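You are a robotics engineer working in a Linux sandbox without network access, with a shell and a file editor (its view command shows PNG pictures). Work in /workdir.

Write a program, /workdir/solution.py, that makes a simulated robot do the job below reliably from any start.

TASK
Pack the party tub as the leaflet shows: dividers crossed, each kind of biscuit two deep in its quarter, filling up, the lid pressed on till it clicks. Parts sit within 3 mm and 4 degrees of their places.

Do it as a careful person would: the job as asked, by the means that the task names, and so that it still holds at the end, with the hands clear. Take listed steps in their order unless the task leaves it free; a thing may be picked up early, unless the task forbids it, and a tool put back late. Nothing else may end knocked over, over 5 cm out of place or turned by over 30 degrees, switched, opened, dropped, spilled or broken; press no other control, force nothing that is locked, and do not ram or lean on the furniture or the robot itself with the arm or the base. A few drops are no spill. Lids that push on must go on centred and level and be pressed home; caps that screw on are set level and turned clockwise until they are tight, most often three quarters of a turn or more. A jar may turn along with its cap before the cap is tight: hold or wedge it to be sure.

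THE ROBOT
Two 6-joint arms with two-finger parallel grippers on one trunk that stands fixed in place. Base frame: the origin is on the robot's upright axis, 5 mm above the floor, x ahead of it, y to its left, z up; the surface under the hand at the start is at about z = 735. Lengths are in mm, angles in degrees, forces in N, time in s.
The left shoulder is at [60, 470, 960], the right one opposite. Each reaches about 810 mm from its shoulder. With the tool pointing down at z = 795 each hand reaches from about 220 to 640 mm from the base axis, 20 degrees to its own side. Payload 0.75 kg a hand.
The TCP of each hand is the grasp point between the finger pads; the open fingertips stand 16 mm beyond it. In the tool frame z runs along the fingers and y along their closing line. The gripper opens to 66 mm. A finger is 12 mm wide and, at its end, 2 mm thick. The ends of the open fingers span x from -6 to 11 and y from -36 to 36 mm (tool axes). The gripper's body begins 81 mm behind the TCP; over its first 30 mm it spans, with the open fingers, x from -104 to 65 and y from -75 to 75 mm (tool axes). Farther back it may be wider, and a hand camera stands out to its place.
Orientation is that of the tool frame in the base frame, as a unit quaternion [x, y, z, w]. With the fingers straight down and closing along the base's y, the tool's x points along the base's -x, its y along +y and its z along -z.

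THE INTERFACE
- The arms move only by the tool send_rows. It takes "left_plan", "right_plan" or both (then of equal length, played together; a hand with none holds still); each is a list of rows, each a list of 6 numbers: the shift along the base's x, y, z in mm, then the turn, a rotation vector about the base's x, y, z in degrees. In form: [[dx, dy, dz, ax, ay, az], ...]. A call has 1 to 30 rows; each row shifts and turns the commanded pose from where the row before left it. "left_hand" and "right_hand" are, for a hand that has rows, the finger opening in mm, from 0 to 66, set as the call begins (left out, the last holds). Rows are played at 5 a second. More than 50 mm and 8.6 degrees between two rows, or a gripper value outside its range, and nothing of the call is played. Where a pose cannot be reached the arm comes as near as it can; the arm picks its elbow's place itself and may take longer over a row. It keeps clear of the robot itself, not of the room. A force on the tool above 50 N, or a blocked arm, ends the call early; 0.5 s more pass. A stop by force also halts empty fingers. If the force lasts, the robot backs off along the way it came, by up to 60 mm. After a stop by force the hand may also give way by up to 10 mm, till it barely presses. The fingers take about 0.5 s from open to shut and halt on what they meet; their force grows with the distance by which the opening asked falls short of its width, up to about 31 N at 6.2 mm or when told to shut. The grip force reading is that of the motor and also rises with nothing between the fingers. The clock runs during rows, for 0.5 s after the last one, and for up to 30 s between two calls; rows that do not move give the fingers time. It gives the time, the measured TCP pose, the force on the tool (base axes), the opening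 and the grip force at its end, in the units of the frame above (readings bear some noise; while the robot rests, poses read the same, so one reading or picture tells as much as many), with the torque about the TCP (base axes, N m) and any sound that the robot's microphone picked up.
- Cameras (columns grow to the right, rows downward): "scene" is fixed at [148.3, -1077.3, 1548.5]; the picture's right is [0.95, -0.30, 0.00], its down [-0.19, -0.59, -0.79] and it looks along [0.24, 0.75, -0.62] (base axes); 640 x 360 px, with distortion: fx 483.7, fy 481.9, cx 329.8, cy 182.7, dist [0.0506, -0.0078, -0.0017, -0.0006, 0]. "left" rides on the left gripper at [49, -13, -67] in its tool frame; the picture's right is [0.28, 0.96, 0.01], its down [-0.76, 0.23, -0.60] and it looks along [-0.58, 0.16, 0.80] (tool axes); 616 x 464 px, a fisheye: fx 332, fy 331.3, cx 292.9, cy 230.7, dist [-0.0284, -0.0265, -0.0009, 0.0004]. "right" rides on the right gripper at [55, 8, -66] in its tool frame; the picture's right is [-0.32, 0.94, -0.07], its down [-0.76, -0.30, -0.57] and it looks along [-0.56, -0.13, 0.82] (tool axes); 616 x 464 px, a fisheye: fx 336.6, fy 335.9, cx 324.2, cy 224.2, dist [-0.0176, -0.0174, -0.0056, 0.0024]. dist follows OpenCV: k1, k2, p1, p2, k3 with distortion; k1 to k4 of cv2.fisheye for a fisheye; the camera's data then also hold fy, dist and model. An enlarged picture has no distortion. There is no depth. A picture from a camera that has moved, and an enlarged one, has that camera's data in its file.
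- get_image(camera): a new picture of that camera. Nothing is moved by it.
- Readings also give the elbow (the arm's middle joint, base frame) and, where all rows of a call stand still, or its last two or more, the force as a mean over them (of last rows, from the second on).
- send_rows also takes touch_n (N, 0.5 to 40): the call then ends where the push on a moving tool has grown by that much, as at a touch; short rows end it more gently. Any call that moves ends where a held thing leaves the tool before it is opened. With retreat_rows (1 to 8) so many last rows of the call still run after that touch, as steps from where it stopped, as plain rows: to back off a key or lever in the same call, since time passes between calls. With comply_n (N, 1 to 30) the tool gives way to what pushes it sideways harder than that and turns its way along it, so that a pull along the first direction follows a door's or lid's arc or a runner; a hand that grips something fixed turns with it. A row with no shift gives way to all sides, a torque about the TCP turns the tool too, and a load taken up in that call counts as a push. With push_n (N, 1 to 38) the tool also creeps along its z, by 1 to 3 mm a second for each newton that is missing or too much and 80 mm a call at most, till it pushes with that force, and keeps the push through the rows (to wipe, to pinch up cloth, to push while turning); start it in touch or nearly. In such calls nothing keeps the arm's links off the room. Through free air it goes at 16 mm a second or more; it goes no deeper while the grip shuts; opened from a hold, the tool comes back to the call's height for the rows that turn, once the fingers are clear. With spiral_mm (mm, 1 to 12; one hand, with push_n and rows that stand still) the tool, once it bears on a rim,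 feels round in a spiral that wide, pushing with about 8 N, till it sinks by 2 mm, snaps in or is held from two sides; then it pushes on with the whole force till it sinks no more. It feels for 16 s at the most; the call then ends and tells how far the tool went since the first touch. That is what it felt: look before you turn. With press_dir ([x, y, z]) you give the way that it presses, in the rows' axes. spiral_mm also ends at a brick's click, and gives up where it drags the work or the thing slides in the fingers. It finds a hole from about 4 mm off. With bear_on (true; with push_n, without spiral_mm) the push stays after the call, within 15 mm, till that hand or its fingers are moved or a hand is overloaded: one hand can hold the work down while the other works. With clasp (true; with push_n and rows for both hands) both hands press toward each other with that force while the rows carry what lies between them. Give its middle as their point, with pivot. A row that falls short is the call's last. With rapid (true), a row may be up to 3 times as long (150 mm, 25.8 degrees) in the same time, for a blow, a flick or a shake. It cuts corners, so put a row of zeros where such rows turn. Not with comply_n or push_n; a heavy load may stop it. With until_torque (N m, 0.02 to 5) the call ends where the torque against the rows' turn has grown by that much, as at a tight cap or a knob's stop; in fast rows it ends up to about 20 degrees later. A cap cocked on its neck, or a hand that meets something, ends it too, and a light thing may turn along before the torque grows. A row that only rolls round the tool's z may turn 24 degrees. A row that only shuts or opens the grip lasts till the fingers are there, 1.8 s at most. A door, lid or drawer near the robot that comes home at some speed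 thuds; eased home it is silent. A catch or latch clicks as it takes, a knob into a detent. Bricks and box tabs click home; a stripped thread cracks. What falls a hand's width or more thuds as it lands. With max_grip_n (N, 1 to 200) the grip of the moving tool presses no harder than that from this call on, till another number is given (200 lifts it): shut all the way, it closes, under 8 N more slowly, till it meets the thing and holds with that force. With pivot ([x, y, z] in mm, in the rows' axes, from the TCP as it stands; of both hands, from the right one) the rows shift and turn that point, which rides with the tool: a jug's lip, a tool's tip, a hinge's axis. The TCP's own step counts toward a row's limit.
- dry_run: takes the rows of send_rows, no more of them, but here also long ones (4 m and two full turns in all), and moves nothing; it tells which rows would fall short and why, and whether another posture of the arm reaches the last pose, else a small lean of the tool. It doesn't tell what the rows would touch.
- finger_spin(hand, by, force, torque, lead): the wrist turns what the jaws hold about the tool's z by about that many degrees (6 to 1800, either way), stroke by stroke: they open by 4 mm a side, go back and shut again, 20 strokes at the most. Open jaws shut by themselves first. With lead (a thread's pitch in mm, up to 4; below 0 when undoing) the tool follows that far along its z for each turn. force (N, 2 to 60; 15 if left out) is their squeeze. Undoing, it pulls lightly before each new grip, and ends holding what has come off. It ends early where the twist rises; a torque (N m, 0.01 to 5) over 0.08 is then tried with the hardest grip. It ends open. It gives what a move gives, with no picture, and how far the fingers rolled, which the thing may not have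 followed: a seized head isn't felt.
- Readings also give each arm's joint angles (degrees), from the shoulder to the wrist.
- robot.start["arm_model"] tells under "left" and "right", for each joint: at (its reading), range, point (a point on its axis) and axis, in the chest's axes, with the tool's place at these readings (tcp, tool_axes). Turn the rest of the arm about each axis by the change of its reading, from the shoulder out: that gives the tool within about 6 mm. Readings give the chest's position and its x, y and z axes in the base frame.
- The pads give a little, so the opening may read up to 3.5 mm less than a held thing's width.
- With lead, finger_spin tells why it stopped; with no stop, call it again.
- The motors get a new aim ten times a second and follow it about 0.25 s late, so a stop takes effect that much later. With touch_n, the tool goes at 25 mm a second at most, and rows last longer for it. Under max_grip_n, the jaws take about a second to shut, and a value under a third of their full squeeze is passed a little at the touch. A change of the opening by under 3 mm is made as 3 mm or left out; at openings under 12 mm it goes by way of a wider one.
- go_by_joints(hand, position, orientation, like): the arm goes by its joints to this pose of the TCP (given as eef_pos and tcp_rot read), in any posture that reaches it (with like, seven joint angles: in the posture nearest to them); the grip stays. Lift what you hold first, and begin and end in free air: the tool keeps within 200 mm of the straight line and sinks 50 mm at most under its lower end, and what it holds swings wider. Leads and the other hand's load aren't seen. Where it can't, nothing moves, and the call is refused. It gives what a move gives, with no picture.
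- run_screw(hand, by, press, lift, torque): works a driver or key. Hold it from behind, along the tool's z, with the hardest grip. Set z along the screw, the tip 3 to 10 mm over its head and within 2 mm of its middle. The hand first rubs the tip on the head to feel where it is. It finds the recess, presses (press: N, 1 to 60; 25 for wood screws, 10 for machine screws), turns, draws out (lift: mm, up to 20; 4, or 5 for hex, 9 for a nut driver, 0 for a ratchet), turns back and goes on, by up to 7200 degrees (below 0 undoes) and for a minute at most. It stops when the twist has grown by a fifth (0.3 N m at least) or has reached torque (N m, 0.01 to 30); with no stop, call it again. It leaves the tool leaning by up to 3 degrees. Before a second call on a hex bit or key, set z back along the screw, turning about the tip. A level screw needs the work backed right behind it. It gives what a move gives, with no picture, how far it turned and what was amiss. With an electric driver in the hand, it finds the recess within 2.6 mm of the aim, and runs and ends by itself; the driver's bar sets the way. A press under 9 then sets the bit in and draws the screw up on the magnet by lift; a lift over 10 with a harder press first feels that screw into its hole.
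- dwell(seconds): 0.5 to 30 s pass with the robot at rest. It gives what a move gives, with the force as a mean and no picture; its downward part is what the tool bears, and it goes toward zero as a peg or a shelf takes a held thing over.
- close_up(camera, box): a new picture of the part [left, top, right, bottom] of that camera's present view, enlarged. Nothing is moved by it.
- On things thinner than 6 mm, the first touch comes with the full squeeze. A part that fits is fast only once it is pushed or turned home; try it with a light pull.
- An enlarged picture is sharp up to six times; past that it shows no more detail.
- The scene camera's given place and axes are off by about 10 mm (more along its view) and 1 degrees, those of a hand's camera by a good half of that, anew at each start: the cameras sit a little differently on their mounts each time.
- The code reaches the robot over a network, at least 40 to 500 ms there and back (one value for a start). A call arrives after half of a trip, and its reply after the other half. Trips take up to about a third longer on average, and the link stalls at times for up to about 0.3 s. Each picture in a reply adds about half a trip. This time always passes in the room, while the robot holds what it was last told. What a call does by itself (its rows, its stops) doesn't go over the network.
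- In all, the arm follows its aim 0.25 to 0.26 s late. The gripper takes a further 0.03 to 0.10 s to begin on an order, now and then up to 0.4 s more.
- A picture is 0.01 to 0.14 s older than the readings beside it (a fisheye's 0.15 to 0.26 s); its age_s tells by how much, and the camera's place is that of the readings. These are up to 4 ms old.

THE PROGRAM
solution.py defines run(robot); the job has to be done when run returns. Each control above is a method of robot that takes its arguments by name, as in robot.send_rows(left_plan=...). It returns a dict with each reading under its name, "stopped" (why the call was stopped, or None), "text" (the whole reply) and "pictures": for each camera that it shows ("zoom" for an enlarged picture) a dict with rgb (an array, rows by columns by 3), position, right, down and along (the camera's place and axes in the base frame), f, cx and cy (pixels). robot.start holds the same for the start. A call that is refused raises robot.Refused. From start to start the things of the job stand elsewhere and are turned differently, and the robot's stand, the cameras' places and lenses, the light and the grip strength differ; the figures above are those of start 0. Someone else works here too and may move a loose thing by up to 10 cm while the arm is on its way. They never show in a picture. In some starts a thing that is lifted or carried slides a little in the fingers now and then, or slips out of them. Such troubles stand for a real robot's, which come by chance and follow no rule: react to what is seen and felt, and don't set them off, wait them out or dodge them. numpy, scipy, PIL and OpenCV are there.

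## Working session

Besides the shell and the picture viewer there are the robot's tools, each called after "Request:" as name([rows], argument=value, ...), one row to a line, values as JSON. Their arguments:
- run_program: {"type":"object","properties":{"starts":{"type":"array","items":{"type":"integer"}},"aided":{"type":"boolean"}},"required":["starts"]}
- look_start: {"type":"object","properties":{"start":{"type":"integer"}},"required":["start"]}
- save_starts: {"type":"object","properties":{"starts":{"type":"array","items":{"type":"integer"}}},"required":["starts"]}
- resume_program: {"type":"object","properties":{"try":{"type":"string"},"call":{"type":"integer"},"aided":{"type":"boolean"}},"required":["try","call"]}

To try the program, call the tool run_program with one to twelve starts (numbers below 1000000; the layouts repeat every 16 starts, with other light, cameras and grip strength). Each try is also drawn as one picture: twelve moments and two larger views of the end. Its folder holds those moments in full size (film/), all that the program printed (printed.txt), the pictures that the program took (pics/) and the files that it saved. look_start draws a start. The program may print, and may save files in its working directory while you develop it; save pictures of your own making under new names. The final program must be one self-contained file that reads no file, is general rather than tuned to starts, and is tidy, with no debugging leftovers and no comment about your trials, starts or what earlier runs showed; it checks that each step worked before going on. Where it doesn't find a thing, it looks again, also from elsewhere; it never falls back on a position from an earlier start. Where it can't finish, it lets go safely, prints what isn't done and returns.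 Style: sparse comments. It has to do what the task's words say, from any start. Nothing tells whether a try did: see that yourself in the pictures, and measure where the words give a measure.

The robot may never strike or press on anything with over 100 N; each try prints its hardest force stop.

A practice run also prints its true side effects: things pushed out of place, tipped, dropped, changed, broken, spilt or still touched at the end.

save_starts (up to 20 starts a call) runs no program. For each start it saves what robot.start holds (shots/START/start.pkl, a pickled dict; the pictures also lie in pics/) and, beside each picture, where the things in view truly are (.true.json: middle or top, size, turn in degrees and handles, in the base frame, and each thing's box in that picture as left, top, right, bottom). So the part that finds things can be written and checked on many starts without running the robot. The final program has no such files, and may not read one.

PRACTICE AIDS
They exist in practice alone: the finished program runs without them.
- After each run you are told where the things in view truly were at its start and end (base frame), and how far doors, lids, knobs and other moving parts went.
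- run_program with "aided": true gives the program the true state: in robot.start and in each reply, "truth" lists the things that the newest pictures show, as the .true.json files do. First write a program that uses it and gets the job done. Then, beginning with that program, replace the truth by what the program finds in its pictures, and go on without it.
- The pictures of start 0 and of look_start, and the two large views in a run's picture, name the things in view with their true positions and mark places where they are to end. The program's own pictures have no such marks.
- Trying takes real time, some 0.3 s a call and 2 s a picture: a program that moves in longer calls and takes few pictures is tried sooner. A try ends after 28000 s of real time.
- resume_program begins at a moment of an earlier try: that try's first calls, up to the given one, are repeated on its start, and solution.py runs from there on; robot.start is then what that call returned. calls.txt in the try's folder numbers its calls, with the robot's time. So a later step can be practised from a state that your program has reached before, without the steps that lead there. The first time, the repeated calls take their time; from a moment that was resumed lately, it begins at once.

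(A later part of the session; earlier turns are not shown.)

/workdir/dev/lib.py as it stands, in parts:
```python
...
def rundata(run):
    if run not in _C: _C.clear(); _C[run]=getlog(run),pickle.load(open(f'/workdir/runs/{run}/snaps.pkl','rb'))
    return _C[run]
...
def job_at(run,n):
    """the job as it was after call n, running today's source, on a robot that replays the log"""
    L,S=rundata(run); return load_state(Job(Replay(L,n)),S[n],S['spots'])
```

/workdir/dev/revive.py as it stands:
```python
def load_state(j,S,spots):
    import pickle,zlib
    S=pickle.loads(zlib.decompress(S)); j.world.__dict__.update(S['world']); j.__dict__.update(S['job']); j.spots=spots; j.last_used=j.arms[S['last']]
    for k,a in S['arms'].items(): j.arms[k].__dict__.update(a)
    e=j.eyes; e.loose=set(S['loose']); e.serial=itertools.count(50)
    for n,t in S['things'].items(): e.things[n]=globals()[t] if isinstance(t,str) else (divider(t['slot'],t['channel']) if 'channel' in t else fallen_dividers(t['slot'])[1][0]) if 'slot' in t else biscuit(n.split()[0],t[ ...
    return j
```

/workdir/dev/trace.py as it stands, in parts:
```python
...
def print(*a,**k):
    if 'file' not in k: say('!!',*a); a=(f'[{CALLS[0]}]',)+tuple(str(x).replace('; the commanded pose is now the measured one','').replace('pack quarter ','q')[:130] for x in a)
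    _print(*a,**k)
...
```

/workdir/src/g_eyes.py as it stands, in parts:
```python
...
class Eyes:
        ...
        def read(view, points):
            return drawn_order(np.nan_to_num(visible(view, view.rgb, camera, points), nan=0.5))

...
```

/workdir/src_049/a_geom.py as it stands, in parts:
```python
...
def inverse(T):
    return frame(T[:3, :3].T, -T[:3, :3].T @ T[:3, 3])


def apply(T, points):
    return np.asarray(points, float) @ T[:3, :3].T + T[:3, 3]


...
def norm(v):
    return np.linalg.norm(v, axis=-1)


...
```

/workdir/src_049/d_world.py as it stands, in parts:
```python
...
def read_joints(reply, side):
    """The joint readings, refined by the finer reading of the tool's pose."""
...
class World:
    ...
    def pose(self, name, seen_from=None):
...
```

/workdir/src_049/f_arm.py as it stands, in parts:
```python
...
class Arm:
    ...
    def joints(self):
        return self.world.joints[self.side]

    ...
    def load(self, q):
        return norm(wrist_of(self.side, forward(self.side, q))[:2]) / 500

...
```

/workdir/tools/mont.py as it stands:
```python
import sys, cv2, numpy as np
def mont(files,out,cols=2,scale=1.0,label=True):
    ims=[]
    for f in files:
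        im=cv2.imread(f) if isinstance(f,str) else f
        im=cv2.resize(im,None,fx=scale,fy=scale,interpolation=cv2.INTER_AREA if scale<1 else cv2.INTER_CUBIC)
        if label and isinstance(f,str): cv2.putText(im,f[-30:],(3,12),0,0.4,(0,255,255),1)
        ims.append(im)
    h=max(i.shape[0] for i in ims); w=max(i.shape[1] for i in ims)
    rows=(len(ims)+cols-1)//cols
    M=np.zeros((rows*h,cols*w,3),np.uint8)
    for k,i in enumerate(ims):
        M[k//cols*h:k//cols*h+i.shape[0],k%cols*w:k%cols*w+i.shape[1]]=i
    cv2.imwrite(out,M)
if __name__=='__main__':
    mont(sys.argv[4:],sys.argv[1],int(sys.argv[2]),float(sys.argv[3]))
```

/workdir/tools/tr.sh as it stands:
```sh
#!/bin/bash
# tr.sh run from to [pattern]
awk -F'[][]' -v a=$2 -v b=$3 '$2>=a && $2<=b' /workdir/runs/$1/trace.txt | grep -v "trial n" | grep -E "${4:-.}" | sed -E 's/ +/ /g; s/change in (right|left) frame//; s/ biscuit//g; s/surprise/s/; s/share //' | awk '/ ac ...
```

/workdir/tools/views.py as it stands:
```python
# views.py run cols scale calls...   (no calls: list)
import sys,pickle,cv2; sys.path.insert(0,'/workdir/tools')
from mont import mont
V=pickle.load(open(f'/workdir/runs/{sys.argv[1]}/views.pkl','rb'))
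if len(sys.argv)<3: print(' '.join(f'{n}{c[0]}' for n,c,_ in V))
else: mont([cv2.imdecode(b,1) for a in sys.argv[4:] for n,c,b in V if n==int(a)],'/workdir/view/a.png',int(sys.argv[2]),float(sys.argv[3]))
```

```bash
cd /workdir && tools/tr.sh 049_start123 398 441 | cut -c1-150 | grep -v "trial\|notice" | tail -22;  tools/tr.sh 049_start123 462 520 '==|STRAY|close_on|!!' | cut -c1-150; python3 tools/views.py 049_start123 2 1.0 $(grep "get_image" runs/049_start123/calls.txt | awk '$1>405 && $1<440 {print $1}' | tail -2)
```

```text
[402] grip 40.9 200 -> 40.8 0.2
[403] grip 38.8 200 -> 38.0 0.0
[410] grip 36.0 200 -> 35.2 0.4
[417] grip 39.9 200 -> 40.0 0.0
[418] grip 38.0 200 -> 36.8 0.1
[425] grip 34.8 200 -> 34.0 0.1
[432] grip 38.9 200 -> 39.2 0.2
[433] grip 37.2 200 -> 36.0 0.1
[440] grip 34.0 200 -> 32.8 0.1

[462] == pack_biscuits
[462] == find_stray strawberry
[465] == fetch_biscuit 1
[468] == take_biscuit strawberry 10 right
[482] close_on strawberry 10 tips in thing [1.0 0.3 6.8] pitch 6 depth 1.0 F 0.2
[482] == note_hold right strawberry 10
[485] == deliver_biscuit right
[485] == hover right
[494] == check_quarter 1
[494] == look_into_tub right
[496] == fetch_biscuit 2
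[498] == take_biscuit pandan 2 left
[514] close_on pandan 2 tips in thing [1.9 0.2 7.4] pitch 3 depth 1.0 F 1.4
[514] == note_hold left pandan 2
[515] == deliver_biscuit left
[515] == set_down leftTraceback (most recent call last):
  File "/workdir/tools/views.py", line 6, in <module>
    else: mont([cv2.imdecode(b,1) for a in sys.argv[4:] for n,c,b in V if n==int(a)],'/workdir/view/a.png',int(sys.argv[2]),float(sys.argv[3]))
          ~~~~^^^^^^^^^^^^^^^^^^^^^^^^^^^^^^^^^^^^^^^^^^^^^^^^^^^^^^^^^^^^^^^^^^^^^^^^^^^^^^^^^^^^^^^^^^^^^^^^^^^^^^^^^^^^^^^^^^^^^^^^^^^^^^^^^
  File "/workdir/tools/mont.py", line 9, in mont
    h=max(i.shape[0] for i in ims); w=max(i.shape[1] for i in ims)
ValueError: max() iterable argument is empty
```

View /workdir/view/a.png

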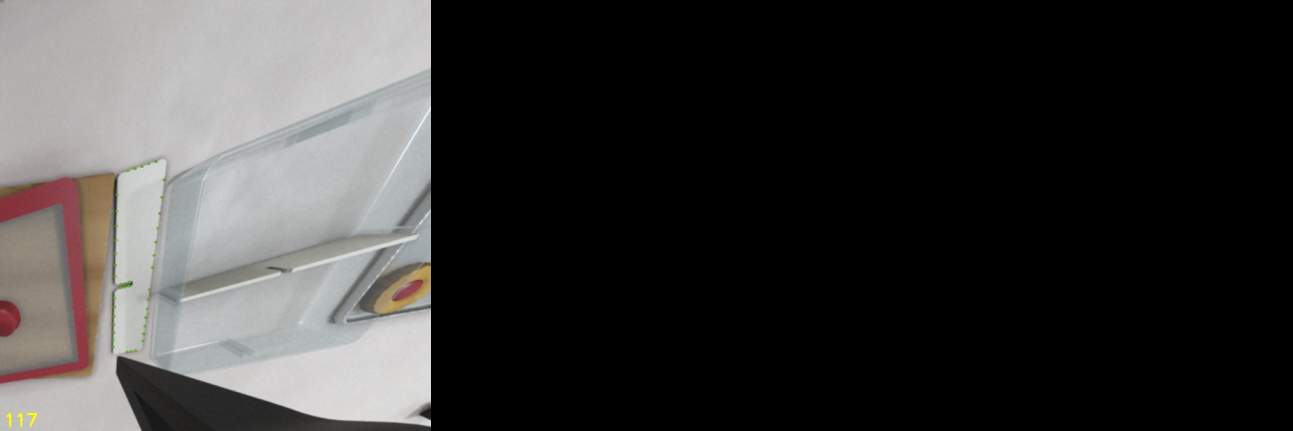

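```bash
cd /workdir && cat > /tmp/t.py <<'EOF'
exec(open('/workdir/dev/lib.py').read())
np.set_printoptions(precision=1)
run='049_start123'; L,S=rundata(run)
n0=max(i for i in range(454) if L[i][0]=='get_image'); j=job_at(run,n0); w=j.world; name='strawberry biscuit 7'; print(n0,w.scale*41.3)
for n in range(n0+1,450):
    k,r=L[n][1:]
    if 'right_hand' in k or np.abs(k['right_plan']).max()>0:
        w.joints['right']=read_joints(r,'right'); fs=[r['right_grip_force']]
        for m in range(n+1,n+7):
            if len(L[m][1]['right_plan'])>1: break
            fs.append(L[m][2]['right_grip_force'])
        print(n,'%.1f'%k.get('right_hand',0),r['right_opening'],'%.2f'%np.mean(fs),apply(inverse(w.pose(name)),j.right.tips))
EOF
python3 /tmp/t.py
```

```text
341 40.26916764352438
342 51.3 51.2 0.00 [-1.0  0.1 17.1]
343 0.0 51.2 0.10 [-0.2 -1.5 18.8]
344 0.0 51.2 0.10 [ 0.7  2.3  9.2]
345 0.0 51.2 0.00 [-2.3 -3.4  1.4]
346 0.0 51.2 0.00 [-0.3 -0.4  5.8]
347 49.2 48.0 0.00 [  1.0   2.0  10.7]
348 46.0 44.8 0.10 [  1.9   3.2  10.9]
349 42.8 42.0 0.00 [  1.9   3.2  11.1]
350 40.0 39.2 0.09 [  1.9   3.3  11.3]
357 44.4 44.0 0.10 [  1.9   3.3  11.3]
358 42.0 40.8 0.04 [  1.9   3.3  11.3]
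365 38.8 38.0 0.11 [  1.9   3.4  11.4]
372 43.4 43.2 0.10 [  1.9   3.4  11.4]
373 41.2 40.0 0.03 [  1.9   3.4  11.4]
380 38.0 36.8 0.29 [  1.9   3.6  11.7]
387 41.9 42.0 0.10 [  1.8   3.5  11.1]
388 40.0 39.2 0.03 [  1.4   3.4  13.1]
395 37.2 36.0 0.03 [  1.9   3.9  13.4]
402 40.9 40.8 0.20 [  2.0   3.9  11.4]
403 38.8 38.0 0.04 [  0.8   2.6  11.6]
410 36.0 35.2 0.21 [  1.1   2.9  12.1]
417 39.9 40.0 0.00 [  1.1   3.0  12.1]
418 38.0 36.8 0.09 [  1.1   3.0  12.2]
425 34.8 34.0 0.04 [  1.1   3.0  12.3]
432 38.9 39.2 0.20 [  1.1   3.0  12.3]
433 37.2 36.0 0.07 [  1.1   3.0  12.3]
440 34.0 32.8 0.07 [  1.2   3.3  12.4]
447 37.9 38.0 0.00 [  1.3   3.8  12.5]
448 36.0 35.2 0.03 [  2.4   3.2  12.6]
```

```bash
cd /workdir && cat > /tmp/t.py <<'EOF'
import pickle,glob,numpy as np
np.set_printoptions(precision=1,suppress=True,linewidth=200)
D=[]
for d in sorted(glob.glob('/workdir/runs/04[019]_*')):
    L=pickle.load(open(d+'/log.pkl','rb'))
    for n in range(3,len(L)-1):
        for s in('left','right'):
            a,b,c=L[n-1],L[n],L[n+1]
            if b[0]==c[0]=='send_rows' and s+'_plan' in b[1] and s+'_plan' in c[1] and np.abs(b[1][s+'_plan']).max()>0 and np.abs(c[1][s+'_plan']).max()==0 and 36<c[1].get(s+'_hand',0)<b[2][s+'_opening']+4 and b[2][s+'_opening']>44:
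                p=np.array(b[2][s+'_eef_pos']); m=np.array(c[2][s+'_eef_pos'])-p
                D.append((np.linalg.norm(m),d[-12:],n,s,m,np.hypot(p[0]-60,abs(p[1]-(470 if s=='left' else -470))),np.sum(b[1][s+'_plan'],0)[:3],b[2]['time_s']-a[2].get('time_s',0)))
D.sort(key=lambda x:-x[0]); print(len(D),np.percentile([d[0] for d in D],[50,90,95,99]))
for d in D[:8]: print('%.1f'%d[0],*d[1:5],'%.0f'%d[5],d[6],'%.1f'%d[7])
EOF
python3 /tmp/t.py; cat runs/04[019]_*/trace.txt | grep "close_on.*biscuit" | sed 's/.*thing \[\(.*\)\].*/\1/' | python3 -c "
import sys,numpy as np
A=np.loadtxt(sys.stdin); print(len(A)); print(np.percentile(A,[0,1,5,50,95,99,100],axis=0).T.round(1))"
```

```text
228 [0.8 1.9 2.7 3.6]
5.6 049_start123 346 right [1.2 2.2 5. ] 600 [ 5.6 12.2 32.8] 1.2
3.7 /041_start90 458 right [-1.  -1.6 -3.2] 508 [ -0.   -0.2 -11.2] 1.8
3.7 049_start125 268 right [-1.8 -2.2 -2.3] 565 [-1.1 -2.1 -0.7] 1.1
3.5 049_start125 379 right [-1.4 -1.4 -2.9] 498 [ -1.7   1.5 -26.4] 2.4
3.5 049_start122 216 right [-1.3 -1.9 -2.6] 510 [ -2.4  -6.1 -33.1] 1.7
3.4 /041_start92 406 right [-1.4 -2.5 -1.9] 548 [-0.9 -1.7 -1. ] 1.4
3.2 /041_start91 176 right [-1.5 -2.2 -1.8] 503 [-0.9 -1.7 -0.5] 1.4
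3.0 049_start120 115 right [-1.4 -1.5 -2.2] 563 [-0.1 -0.2  0.7] 1.1
228
[[-2.8 -2.1 -1.4  0.2  1.7  2.2  2.4]
 [-2.7 -2.4 -1.8  0.   1.5  2.4  3.2]
 [ 1.5  2.6  3.7  6.1  8.1  9.7 12.7]]
```

```bash
cd /workdir && ls && wc -l src/*.py && cat tools/build.sh && diff -r src src_049
```

```text
__pycache__
data
dev
pics
runs
shots
solution.py
src
src_021
src_024pre
src_028
src_035post
src_041
src_049
start0
tools
view
    98 src/a_geom.py
   185 src/b_view.py
   128 src/c_shapes.py
   151 src/d_world.py
   227 src/e_search.py
   209 src/f_arm.py
   390 src/g_eyes.py
  1041 src/h_job.py
  2429 total
#!/bin/bash
# build.sh [extra files...]  -> solution.py
cd /workdir; python3 - "$@" <<'P'
import sys,glob
open('solution.py','w').write('\n\n'.join(open(f).read() for f in sorted(glob.glob('src/*.py'))+sys.argv[1:]))
P
python3 -m py_compile solution.py && wc -l solution.py
diff -r src/g_eyes.py src_049/g_eyes.py
7c7
<     def __init__(self, shape, pattern, bodies, level, play=(0.5, 0.4), slide=(2.5, 0.5, 2.5, 1, 4, 3)):
---
>     def __init__(self, shape, pattern, bodies, level, play=(0.5, 0.4), slide=(2.5, 0.5, 2.5, 1, 4, 2)):
165d164
<         starts.append(self.placed(view, self.refit(view, name, reach=8.0)))
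```

```bash
cd /workdir && sed -n 1,420p src/h_job.py
```

```text
# ---------------------------------------------------------------- the job

CLEAR_HEIGHT = 92.0
PAD_GIVE = 1.1
LAYER_TOLERANCES = 1.8, 2.0
DIVIDER_SPANS = 0.8, 6.0
# the loaded hand swings outward as it comes down
LID_DRIFT = np.array([0.7, 0.2, 0.0])
GROUND = np.stack(np.mgrid[180:620:2.0, -480:320:2.0, 0:1], -1)[:, :, 0]


def cheapest(options, surcharge, what):
    """The best plan of these (cost, *plan); the slow surcharge is worked out only where it may matter."""
    least, best = np.inf, None
    for cost, *plan in sorted(options, key=lambda option: option[0]):
        if cost >= least:
            break
        cost += surcharge(*plan)
        if cost < least:
            least, best = cost, plan
    if best is None:
        raise Failed(f"{what} is out of reach")
    return best


def depth_in(points, spot):
    """How far a spot lies inside the outline round these points, seen from above."""
    return cv2.pointPolygonTest(cv2.convexHull(np.float32(points)[:, :2].copy()), (spot[0], spot[1]), True)


class Job:
    def __init__(self, robot):
        self.world = World(robot.start)
        self.arms = {side: Arm(robot, self.world, side) for side in SHOULDERS}
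        self.left, self.right = self.arms["left"], self.arms["right"]
        self.eyes = Eyes(robot, self.world, self.arms)
        self.order = None
        self.spots = []
        self.decoys = []
        self.fitted = []
        self.stacks = [[] for _ in QUARTERS]
        self.unchecked = set()
        self.last_seen = None
        self.last_used = self.right
        self.flip = 0
        self.ways_up = {}
        self.fumbles = 0
        self.packing_steps = iter(range(140))

    # ------------------------------------------------------------ getting about

    def place(self, name, offset=(0, 0, 0)):
        return apply(self.world.pose(name), np.array(offset) * self.world.scale)

    def on_table(self, x, y, height=0.0):
        return np.array([x, y, self.world.pose("table")[2, 3] + height])

    def other(self, arm):
        return self.left if arm is self.right else self.right

    def holder(self):
        return next((arm for arm in self.arms.values() if arm.held), None)

    def nearest_arm(self, point):
        return min(self.arms.values(), key=lambda arm: norm(point - SHOULDERS[arm.side]))

    def raised(self, T):
        lowest = min(apply(T, FINGERTIP)[2], apply(T, HAND_CORNERS)[:, 2].min())
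        return shifted(T, UP * max(self.on_table(0, 0, CLEAR_HEIGHT)[2] - lowest, 0))

    def rise(self, arm):
        T = self.raised(arm.pose)
        if T[2, 3] > arm.pose[2, 3] + 8:
            arm.go(shifted(arm.pose, 4 * UP), shifted(arm.pose, 8 * UP), T, step=12)

    def park(self, arm):
        T = frame(pointing(0), SHOULDERS[arm.side] + [260, 0, 20])
        if norm(difference(T, arm.pose)[:3]) > 40:
            self.rise(arm)
            arm.go(shifted(arm.pose, UP * max(T[2, 3] - 60 - arm.pose[2, 3], 0) / 2), T)

    def travel(self, arm, T, **options):
        """Goes to a pose over the top of everything, with the other arm out of the way."""
        self.last_used = arm
        if norm(T[:2, 3] - arm.pose[:2, 3]) < 15 and norm(difference(T, arm.pose)[3:]) < 8:
            return arm.go(T, step=12, **options)
        if np.sign(SHOULDERS[arm.side][1]) * (T[1, 3] - self.other(arm).pose[1, 3]) < 380:
            self.park(self.other(arm))
        self.rise(arm)
        arm.go(self.raised(T), T, **options)

    def viewpoint(self, arm, R, target, distance, aside=0.0, ahead=0.27):
        """The tool's pose that has a target in the part of the camera's view that the fingers leave free."""
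        eye = self.world.pose(arm.side + " camera", arm.side)[:3, 3]
        ray = unit(np.array([-ahead, (-0.45 * np.sign(eye[1]) if arm.held else aside) - eye[1] / 170, 1.0]))
        return frame(R, target - R @ (eye + distance * ray)), R @ ray

    def aim(self, arm, target, distance, heading=None, pitch=0):
        """Looks down at a point."""
        wanted, fuss = (arm.bearing(target), 0.04) if heading is None else (heading, 0.5)
        options = [(lean + fuss * abs(turn), self.viewpoint(arm, pointing(wanted + turn, lean), target, distance)[0])
                   for lean, turn in itertools.product(range(pitch, 50, 5), range(-120, 121, 30))]
        self.travel(arm, *cheapest(options, arm.barrier, "a viewpoint"), opening=None if arm.held else 66)

    def peek(self, arm, target, direction, distance=185):
        """Looks at a point along about this direction."""
        options = []
        for turn, lean, aside in itertools.product(range(-120, 121, 20), range(-30, 31, 10), (-0.35, 0, 0.35)):
            T, ray = self.viewpoint(arm, pointing(arm.bearing(target) + turn, lean), target, distance, aside)
            options.append((angle_between(ray, direction) + abs(turn) / 20 + abs(lean) / 5 + 10 * abs(aside), T))
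        self.travel(arm, *cheapest(options, arm.barrier, "a viewpoint"), opening=66)

    def locate(self, arm, name):
        """Finds the tub or the lid again, from ever farther off."""
        for distance, x, y in ((230, 0, 0), (320, 0, 0), (320, 0, -110), (320, 0, 110), (320, 100, 0), (320, -70, 0)):
            self.aim(arm, self.place(name) + [x, y, 20], distance)
            if self.eyes.find(self.eyes.look(arm.side), name):
                return
        raise Failed(f"the {name} is no longer to be seen")

    # ------------------------------------------------------------ looking the table over

    def tour(self):
        """Pictures of the whole table, the likeliest parts first."""
        for x in (380, 500, 270):
            for arm, ys in ((self.right, (-90, -250, -410, -570)), (self.left, (300, 150, 0))):
                for y in ys:
                    self.aim(arm, self.on_table(x, y), 330, 0, -10)
                    yield self.eyes.look(arm.side), y == 0

    def take_stock(self, view):
        """Notes the biscuits, and what else has their colours and might later be taken for a lost one."""
        self.eyes.notice_biscuits(view, (0.5, 0.4))
        below = self.world.pose(view.camera)[:3, 3]
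        self.decoys += [(kind, point) for kind in KINDS for point in self.eyes.blobs(view, kind, [], below, 330)]

    def survey(self):
        eyes, tubs = self.eyes, []
        for side, arm in self.arms.items():
            if not eyes.track_fingers(eyes.lenses[side], side):
                self.aim(arm, self.on_table(380, SHOULDERS[side][1] / 4), 300, 0)
                if not eyes.track_fingers(eyes.take(side), side):
                    raise Failed(f"the {side} camera does not show the fingers")
        for view, round_done in self.tour():
            below = self.world.pose(view.camera)[:3, 3]
            if "lid" not in eyes.things:
                any(score > 0.6 and eyes.adopt(view, "lid", LID, T, 0.75, 40)
                    for score, T in eyes.candidates(view, LID, below, 350, 2))
            elif norm((self.place("lid") - below)[:2]) < 300:
                eyes.find(view, "lid")
            self.take_stock(view)
            tubs += eyes.candidates(view, TUB, below, 350, 6)
            if round_done and "lid" in eyes.things and eyes.loose and self.pick_out_tub(tubs):
                return
        raise Failed("the tub, its lid and the biscuits were not all found")

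    def pick_out_tub(self, candidates):
        tried = []
        for _, T in sorted(candidates, key=lambda candidate: -candidate[0]):
            centre = T[:3, 3]
            if (len(tried) == 4 or norm(centre - self.place("lid")) < 130
                    or any(norm(centre - other) < 60 for other in tried)
                    or any(norm(centre - self.place(name)) < 85 for name in self.eyes.loose)):
                continue
            tried.append(centre)
            arm = self.nearest_arm(centre)
            self.aim(arm, centre + 20 * UP, 230)
            view = self.eyes.look(arm.side)
            for _, near in self.eyes.candidates(view, TUB, centre, 110, 3):
                if self.eyes.adopt(view, "tub", TUB, frame(rot_z(wrap(yaw_of(near), 90)), near[:3, 3]), 0.7, 32):
                    return True
        return False

    def find_clear_spots(self):
        """Notes where a biscuit could be set down. Only near and behind the things is there sure to be table."""
        eyes, maps = self.eyes, []
        self.last_seen = np.mean([self.place(name) for name in eyes.loose], 0)
        for target in (self.last_seen, self.on_table(310, -10), self.place("tub", (30, 30, 0))):
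            arm = self.nearest_arm(target)
            self.aim(arm, target, 330, 0, -10)
            view = eyes.look(arm.side)
            self.take_stock(view)
            maps.append(np.nan_to_num(eyes.clutter(view, GROUND + self.on_table(0, 0, 5)), nan=1.0))
        tray = [self.place(name) for name in eyes.loose]
        self.decoys = [(kind, point) for kind, point in self.decoys if depth_in(tray, point) < -40 and not eyes.in_tub(point, 10)]
        bare = np.all([norm((GROUND - spot)[..., :2]) > 29 for spot in tray], 0)
        disc = norm(np.mgrid[-15:16, -15:16].T) < 15
        clutter = np.min([ndimage.convolve(seen * bare, disc / disc.sum())[::4, ::4] for seen in maps], 0)
        table = np.concatenate([spot + ring(25, 0, 8) for spot in tray]
                               + [self.place(name, around([[75, 75, 0]], 4)) for name in ("tub", "lid")])
        table = np.r_[table, table + [80, 0, 0]]
        self.spots = [(500 * mess + 10 * (-45 < depth_in(tray, spot) < -8) + max(-depth_in(table, spot), 0) / 2,
                       spot + TRAY_FLOOR * UP * (depth_in(tray, spot) > -30))
                      for spot, mess in zip(GROUND[::4, ::4].reshape(-1, 3), clutter.ravel())
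                      if mess < 0.15 and depth_in(table, spot) > -25 and not eyes.within("lid", spot, 30)]

    def read_leaflet(self):
        for across, pitch, distance in ((-40, 40, 400), (100, 40, 400), (-160, 35, 360), (220, 35, 360)):
            target = self.place("tub", (370, across, 110))
            arm = self.nearest_arm(self.place("tub", (0, across, 0)))
            self.aim(arm, target, distance, yaw_of(self.world.pose("tub")), pitch)
            self.order = self.eyes.read_leaflet(arm.side)
            if self.order:
                return
        raise Failed("the leaflet could not be read")

    # ------------------------------------------------------------ taking and letting go

    def note_hold(self, arm, name, widths, play, middle=(0, 0, 0), face=None):
        """Checks a grip. The fingers have centred the thing and turned the face with this normal square to themselves."""
        if arm.opening > widths[1] or not arm.feels(widths[0]):
            arm.grip(max(arm.opening, widths[1]) + 4)
            self.fumble(name, f"the fingers missed the {name}")
        arm.held, arm.span, grip, self.fumbles = name, arm.opening, arm.side + " grip", 0
        self.world.link(grip, arm.side, frame(p=FINGERTIP - 6 * UP), np.zeros(6))
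        T, middle = self.world.pose(name, grip), np.array(middle) * self.world.scale
        R = T[:3, :3]
        if face is not None:
            R = rot(np.degrees(np.cross(R @ face, [0, np.sign(R[1] @ face), 0]))) @ R
        self.world.link(name, grip, frame(R, apply(T, middle) * [1, 0, 1] - R @ middle), play)

    def lift(self, arm, way):
        """Lifts a wide part, first drawing it this way out from under the robot's platform if need be."""
        points = self.place(arm.held, np.concatenate(self.eyes.things[arm.held].bodies))
        nearest = points[abs(points[:, 1]) < PLATFORM_HALF + 12, 0].min(initial=np.inf)
        out = way / max(abs(way[0]), 0.5) * np.sign(way[0]) * max(PLATFORM_FRONT + 14 - nearest, 0)
        height = 80 if points[:, 0].min() > PLATFORM_FRONT + 55 else PLATFORM_TOP + 30 - points[:, 2].min()
        shifts = 3 * UP, out + 7 * UP, out + 25 * UP, out + height * UP
        self.ways_up.setdefault(arm.held, []).append([shifted(self.world.pose(arm.held), shift) for shift in shifts])
        *low, high = (shifted(arm.pose, shift) for shift in shifts)
        arm.go(*low, step=5)
        arm.go(high, step=12)

    def let_go(self, arm, opening):
        arm.held = None
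        arm.grip(opening)
        self.rise(arm)

    def note_loss(self, name):
        """Forgets how a thing lies that has fallen or been disturbed."""
        if kind_of(name) in KINDS:
            self.last_seen = self.on_table(*self.place(name)[:2], 15)
            self.eyes.loose.discard(name)
            self.stacks = [[other for other in stack if other != name] for stack in self.stacks]
        else:
            self.eyes.stand(name, FALLEN_LID if name == "lid" else divider(SLOTS[name], "pale"), self.world.pose(name))

    def fumble(self, name, problem):
        self.fumbles += 1
        self.note_loss(name)
        raise Failed(problem)

    def put_down(self, arm):
        """Frees a hand: a biscuit goes to a clear spot, another part back to where it first stood."""
        name = arm.held
        if kind_of(name) in KINDS:
            return self.set_down(arm)
        holds = [frame(R) @ self.world.pose(arm.side, name) for R in SIDES[::1 + (name in SLOTS)]]
        high, *low = cheapest([(100 * rank, *(T @ hold for T in way[::-1])) for rank, way in enumerate(self.ways_up[name])
                               for hold in holds if tilt_of(way[0] @ hold) > 135], partial(self.effort, arm), f"the place of the {name}")
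        self.travel(arm, high, within=2)
        arm.glide(*low, step=6)
        self.note_loss(name)
        self.let_go(arm, arm.opening + 16)

    def contents(self):
        return self.fitted + [stack[-1] for stack in self.stacks if stack]

    def watch_from_side(self, holder):
        """Has the other hand look at the face of a divider over the tub, from well clear of the holder."""
        arm, seat, options = self.other(holder), self.divider_seat(holder.held, 0, 60), []
        for turn, lean, distance in itertools.product(range(-90, 91, 10), range(10, 26, 5), range(400, 641, 40)):
            T, ray = self.viewpoint(arm, pointing(arm.bearing(seat[:3, 3]) + turn, lean), seat[:3, 3], distance, ahead=0.8)
            options.append((distance / 10 + abs(turn) / 10 + 15 / (abs(ray @ seat[:3, 1]) + 0.01)
                            + norm(T[:3, 3] - arm.pose[:3, 3]) / 40, T))
        arm.go(*cheapest(options, arm.barrier, "a viewpoint"), opening=66)
        self.eyes.track_from_side(arm.side, holder)

    def watch(self, arm):
        """Measures the held thing and the tub under it in one picture. Tells whether the tub is still there."""
        if arm.held in SLOTS and self.world.pose(arm.held, "tub")[2, 3] > 25:
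            self.watch_from_side(arm)
        view = self.eyes.look(arm.side)
        if not self.eyes.track_held(view, arm) and arm.held not in SLOTS:
            raise Failed(f"the {arm.held} has shifted in the fingers")
        self.world.fade("tub", 1.0, spread(0.8, 0, 0, 0.4))
        return self.eyes.track_tub(view, self.contents(), arm.held != "lid")

    def hover(self, arm, target, **options):
        """Holds a thing at a pose over the tub until a picture of both confirms it."""
        for _ in range(4):
            if angle_between(target()[:3, 2], arm.pose[:3, 2]) > 12 and not arm.reaches(target()):
                break
            self.travel(arm, target(), within=1.6, **options)
            if not self.watch(arm):
                self.locate(self.other(arm) if arm.held == "lid" else arm, "tub")
            elif arm.miss(target(), **options) < 3.5:
                return
        raise Failed(f"the {arm.held} could not be lined up with the tub")

    def look_into_tub(self, arm, towards):
        """Measures the tub and its contents from above. Returns the parts that are about where they should be."""
        self.world.fade("tub", 1.0, spread(1.5, 0, 0, 0.7))
        for _ in range(2):
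            self.aim(arm, self.place("tub", (*towards, 20)), 185, pitch=-10)
            view = self.eyes.look(arm.side)
            if arm.held:
                self.eyes.track_held(view, arm)
            if self.eyes.find(view, "tub") or self.eyes.track_tub(view, self.fitted):
                return [name for name in self.contents() if self.eyes.track(view, name)]
            self.locate(arm, "tub")
        raise Failed("the tub cannot be made out")

    def room(self, T, opening, skip=None):
        """The least gap between the hand at this pose and the table or the parts on it."""
        world, k = self.world, self.world.scale
        points, corners = apply(T, finger_points(opening)), apply(T, HAND_CORNERS)

        def seen_from(name):
            local = apply(inverse(world.pose(name)), points) / k
            return *abs(local[:, :2].T), local[:, 2]

        gaps = [np.max([x - DIVIDER_HALF, y - 1.5, 3 * (z - DIVIDER_HEIGHT), -z], 0).min()
                for x, y, z in map(seen_from, SLOTS.keys() & self.eyes.things.keys() - {skip})]
        x, y, z = seen_from("tub")
        wall = TUB_FOOT_HALF - 1.25 + (TUB_HALF - TUB_FOOT_HALF) * z / TUB_HEIGHT
        gaps.append(np.maximum(abs(np.maximum(x, y) - wall) - 1.25, 3 * (z - TUB_HEIGHT)).min())
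        if min(gaps) < -0.6 or z.min() < -1.5:
            return -np.inf
        gaps += [z.min()] + [self.eyes.biscuit_gap(name, points) for name in self.eyes.loose.union(*self.stacks) - {skip}]
        x, y, z = seen_from("lid")
        gaps.append(np.maximum(np.hypot(x, y) - KNOB_RADIUS, z - KNOB_TOP).min())
        for name, top in (("tub", TUB_HEIGHT), ("lid", BOARD_TOP + KNOB_TOP)):
            over = abs(apply(inverse(world.pose(name)), corners)[:, :2]).max(1) < TUB_HALF * k + 25
            gaps.append((corners[:, 2] - self.on_table(0, 0)[2] - np.where(over, top, 14) * k).min())
        return min(gaps)

    def squeeze(self, T, opening, skip):
        """The cost of a tight place for the hand."""
        return 10 * max(2.0 - self.room(T, opening, skip), 0)

    # ------------------------------------------------------------ dividers

    def side_views(self, T):
        """Pictures of a divider at about this pose from either side, first from the one away from the lid."""
        centre, heading = T[:3, 3], wrap(yaw_of(T), 180)
        across = rot_z(heading)[:, 1]
        across = across * np.sign(across @ (centre - self.place("lid")))
        for side in (1, -1):
            self.aim(self.right, centre + 75 * side * across + 17 * UP, 210, heading)
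            yield self.eyes.look("right", centre + ring(115, 17, 12))

    def beyond_lid(self, turn=0):
        away = unit((self.place("lid") - self.place("tub")) * [1, 1, 0])
        return self.place("lid") + 150 * rot_z(turn) @ away

    def find_divider(self, name):
        """Looks for a divider that stands on the board beside the lid. Tells whether it is there."""
        eyes, arm = self.eyes, self.right
        guesses = [self.place(name)] if name in eyes.things else []
        for guess in guesses + [self.beyond_lid(turn) for turn in (0, 50, -50, 110, -110)]:
            guess = np.maximum(guess, [230, -np.inf, 0])
            self.aim(arm, guess, 280, 0)
            for T in eyes.divider_lines(eyes.look(arm.side), guess, 150):
                if any(eyes.identify_divider(view, T[:3, 3], name) for view in self.side_views(T)):
                    return True
        return False

    def find_fallen_divider(self, name):
        """Looks for a divider, however it lies, between the board and the tub. Tells whether it is there."""
        eyes, arm, (other,) = self.eyes, self.right, set(SLOTS) - {name}
        if other not in self.fitted and not self.find_divider(other):
            eyes.things.pop(other, None)
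        stops = np.linspace(self.beyond_lid(), self.place("tub"), 4)
        for slant, (x, y, _) in itertools.product([-UP, *ring(0.5, -1, 3)], stops[[1, 2, 3, 0]]):
            stop = self.on_table(max(x, 260), y, 15)
            self.peek(arm, stop, unit(slant), 270)
            if eyes.spot_divider(eyes.look(arm.side), name, other, stop) and all(
                    eyes.track(view, name, 0.76, 22) for view in self.side_views(self.world.pose(name))):
                return True
        return False

    def divider_seat(self, name, flip, height=0.0):
        turn = 90 * (SLOTS[name] > 0) + flip
        return self.world.pose("tub") @ frame(rot_z(turn), (TUB_FLOOR * self.world.scale + height) * UP)

    def effort(self, arm, *poses):
        """A cost for how far the wrist has to twist for these poses, endless if one is out of reach."""
        return arm.barrier(*poses) + sum(abs(self.world.joints_for(arm.side, T)[5]) for T in poses) / 35

    def way_round(self, name, hold):
        """(effort, flip) for the better way to seat a divider in this hold."""
        return min((self.effort(self.right, self.divider_seat(name, flip) @ hold), flip) for flip in (0, 180))

    def seating_holds(self, name, turns, least_pitch):
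        """(cost, hold) on a divider's top edge; beyond the slot, so that the camera keeps it in view."""
        tips = [22, 0, DIVIDER_HEIGHT * self.world.scale - 13]
        for turn, pitch in itertools.product(turns, range(least_pitch, 31, 5)):
            hold = tips_at(pointing(turn, pitch), rot_z(turn) @ tips)
            yield abs(pitch) + self.way_round(name, hold)[0], hold

    def take_upright(self, name):
        world, arm = self.world, self.right
        hold, = cheapest(self.seating_holds(name, (0, 180), -20),
                         lambda T: self.effort(arm, world.pose(name) @ T) + self.squeeze(world.pose(name) @ T, 3, name), f"the {name}")

        def grasp(height):
            return shifted(world.pose(name) @ hold, height * UP)

        self.travel(arm, grasp(30), within=2, opening=20)
        if not self.eyes.track(self.eyes.look(arm.side), name, 0.45, 8):
            raise Failed(f"the {name} has moved")
        arm.go(grasp(20), within=1.5)
        arm.go(grasp(0), within=1.2, step=5)
        self.eyes.track(self.eyes.look(arm.side), name, 0.45, 6)
        if arm.miss(grasp(0)) > 1.2:
            arm.go(grasp(0), within=1.2)
        arm.grip(0, FULL_GRIP)
        self.note_hold(arm, name, DIVIDER_SPANS, [1.2, 0.12, 1.5, 0.25, 0.4, 0.3], face=[0, 1, 0])
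        self.eyes.track_held(self.eyes.look(arm.side), arm)
```

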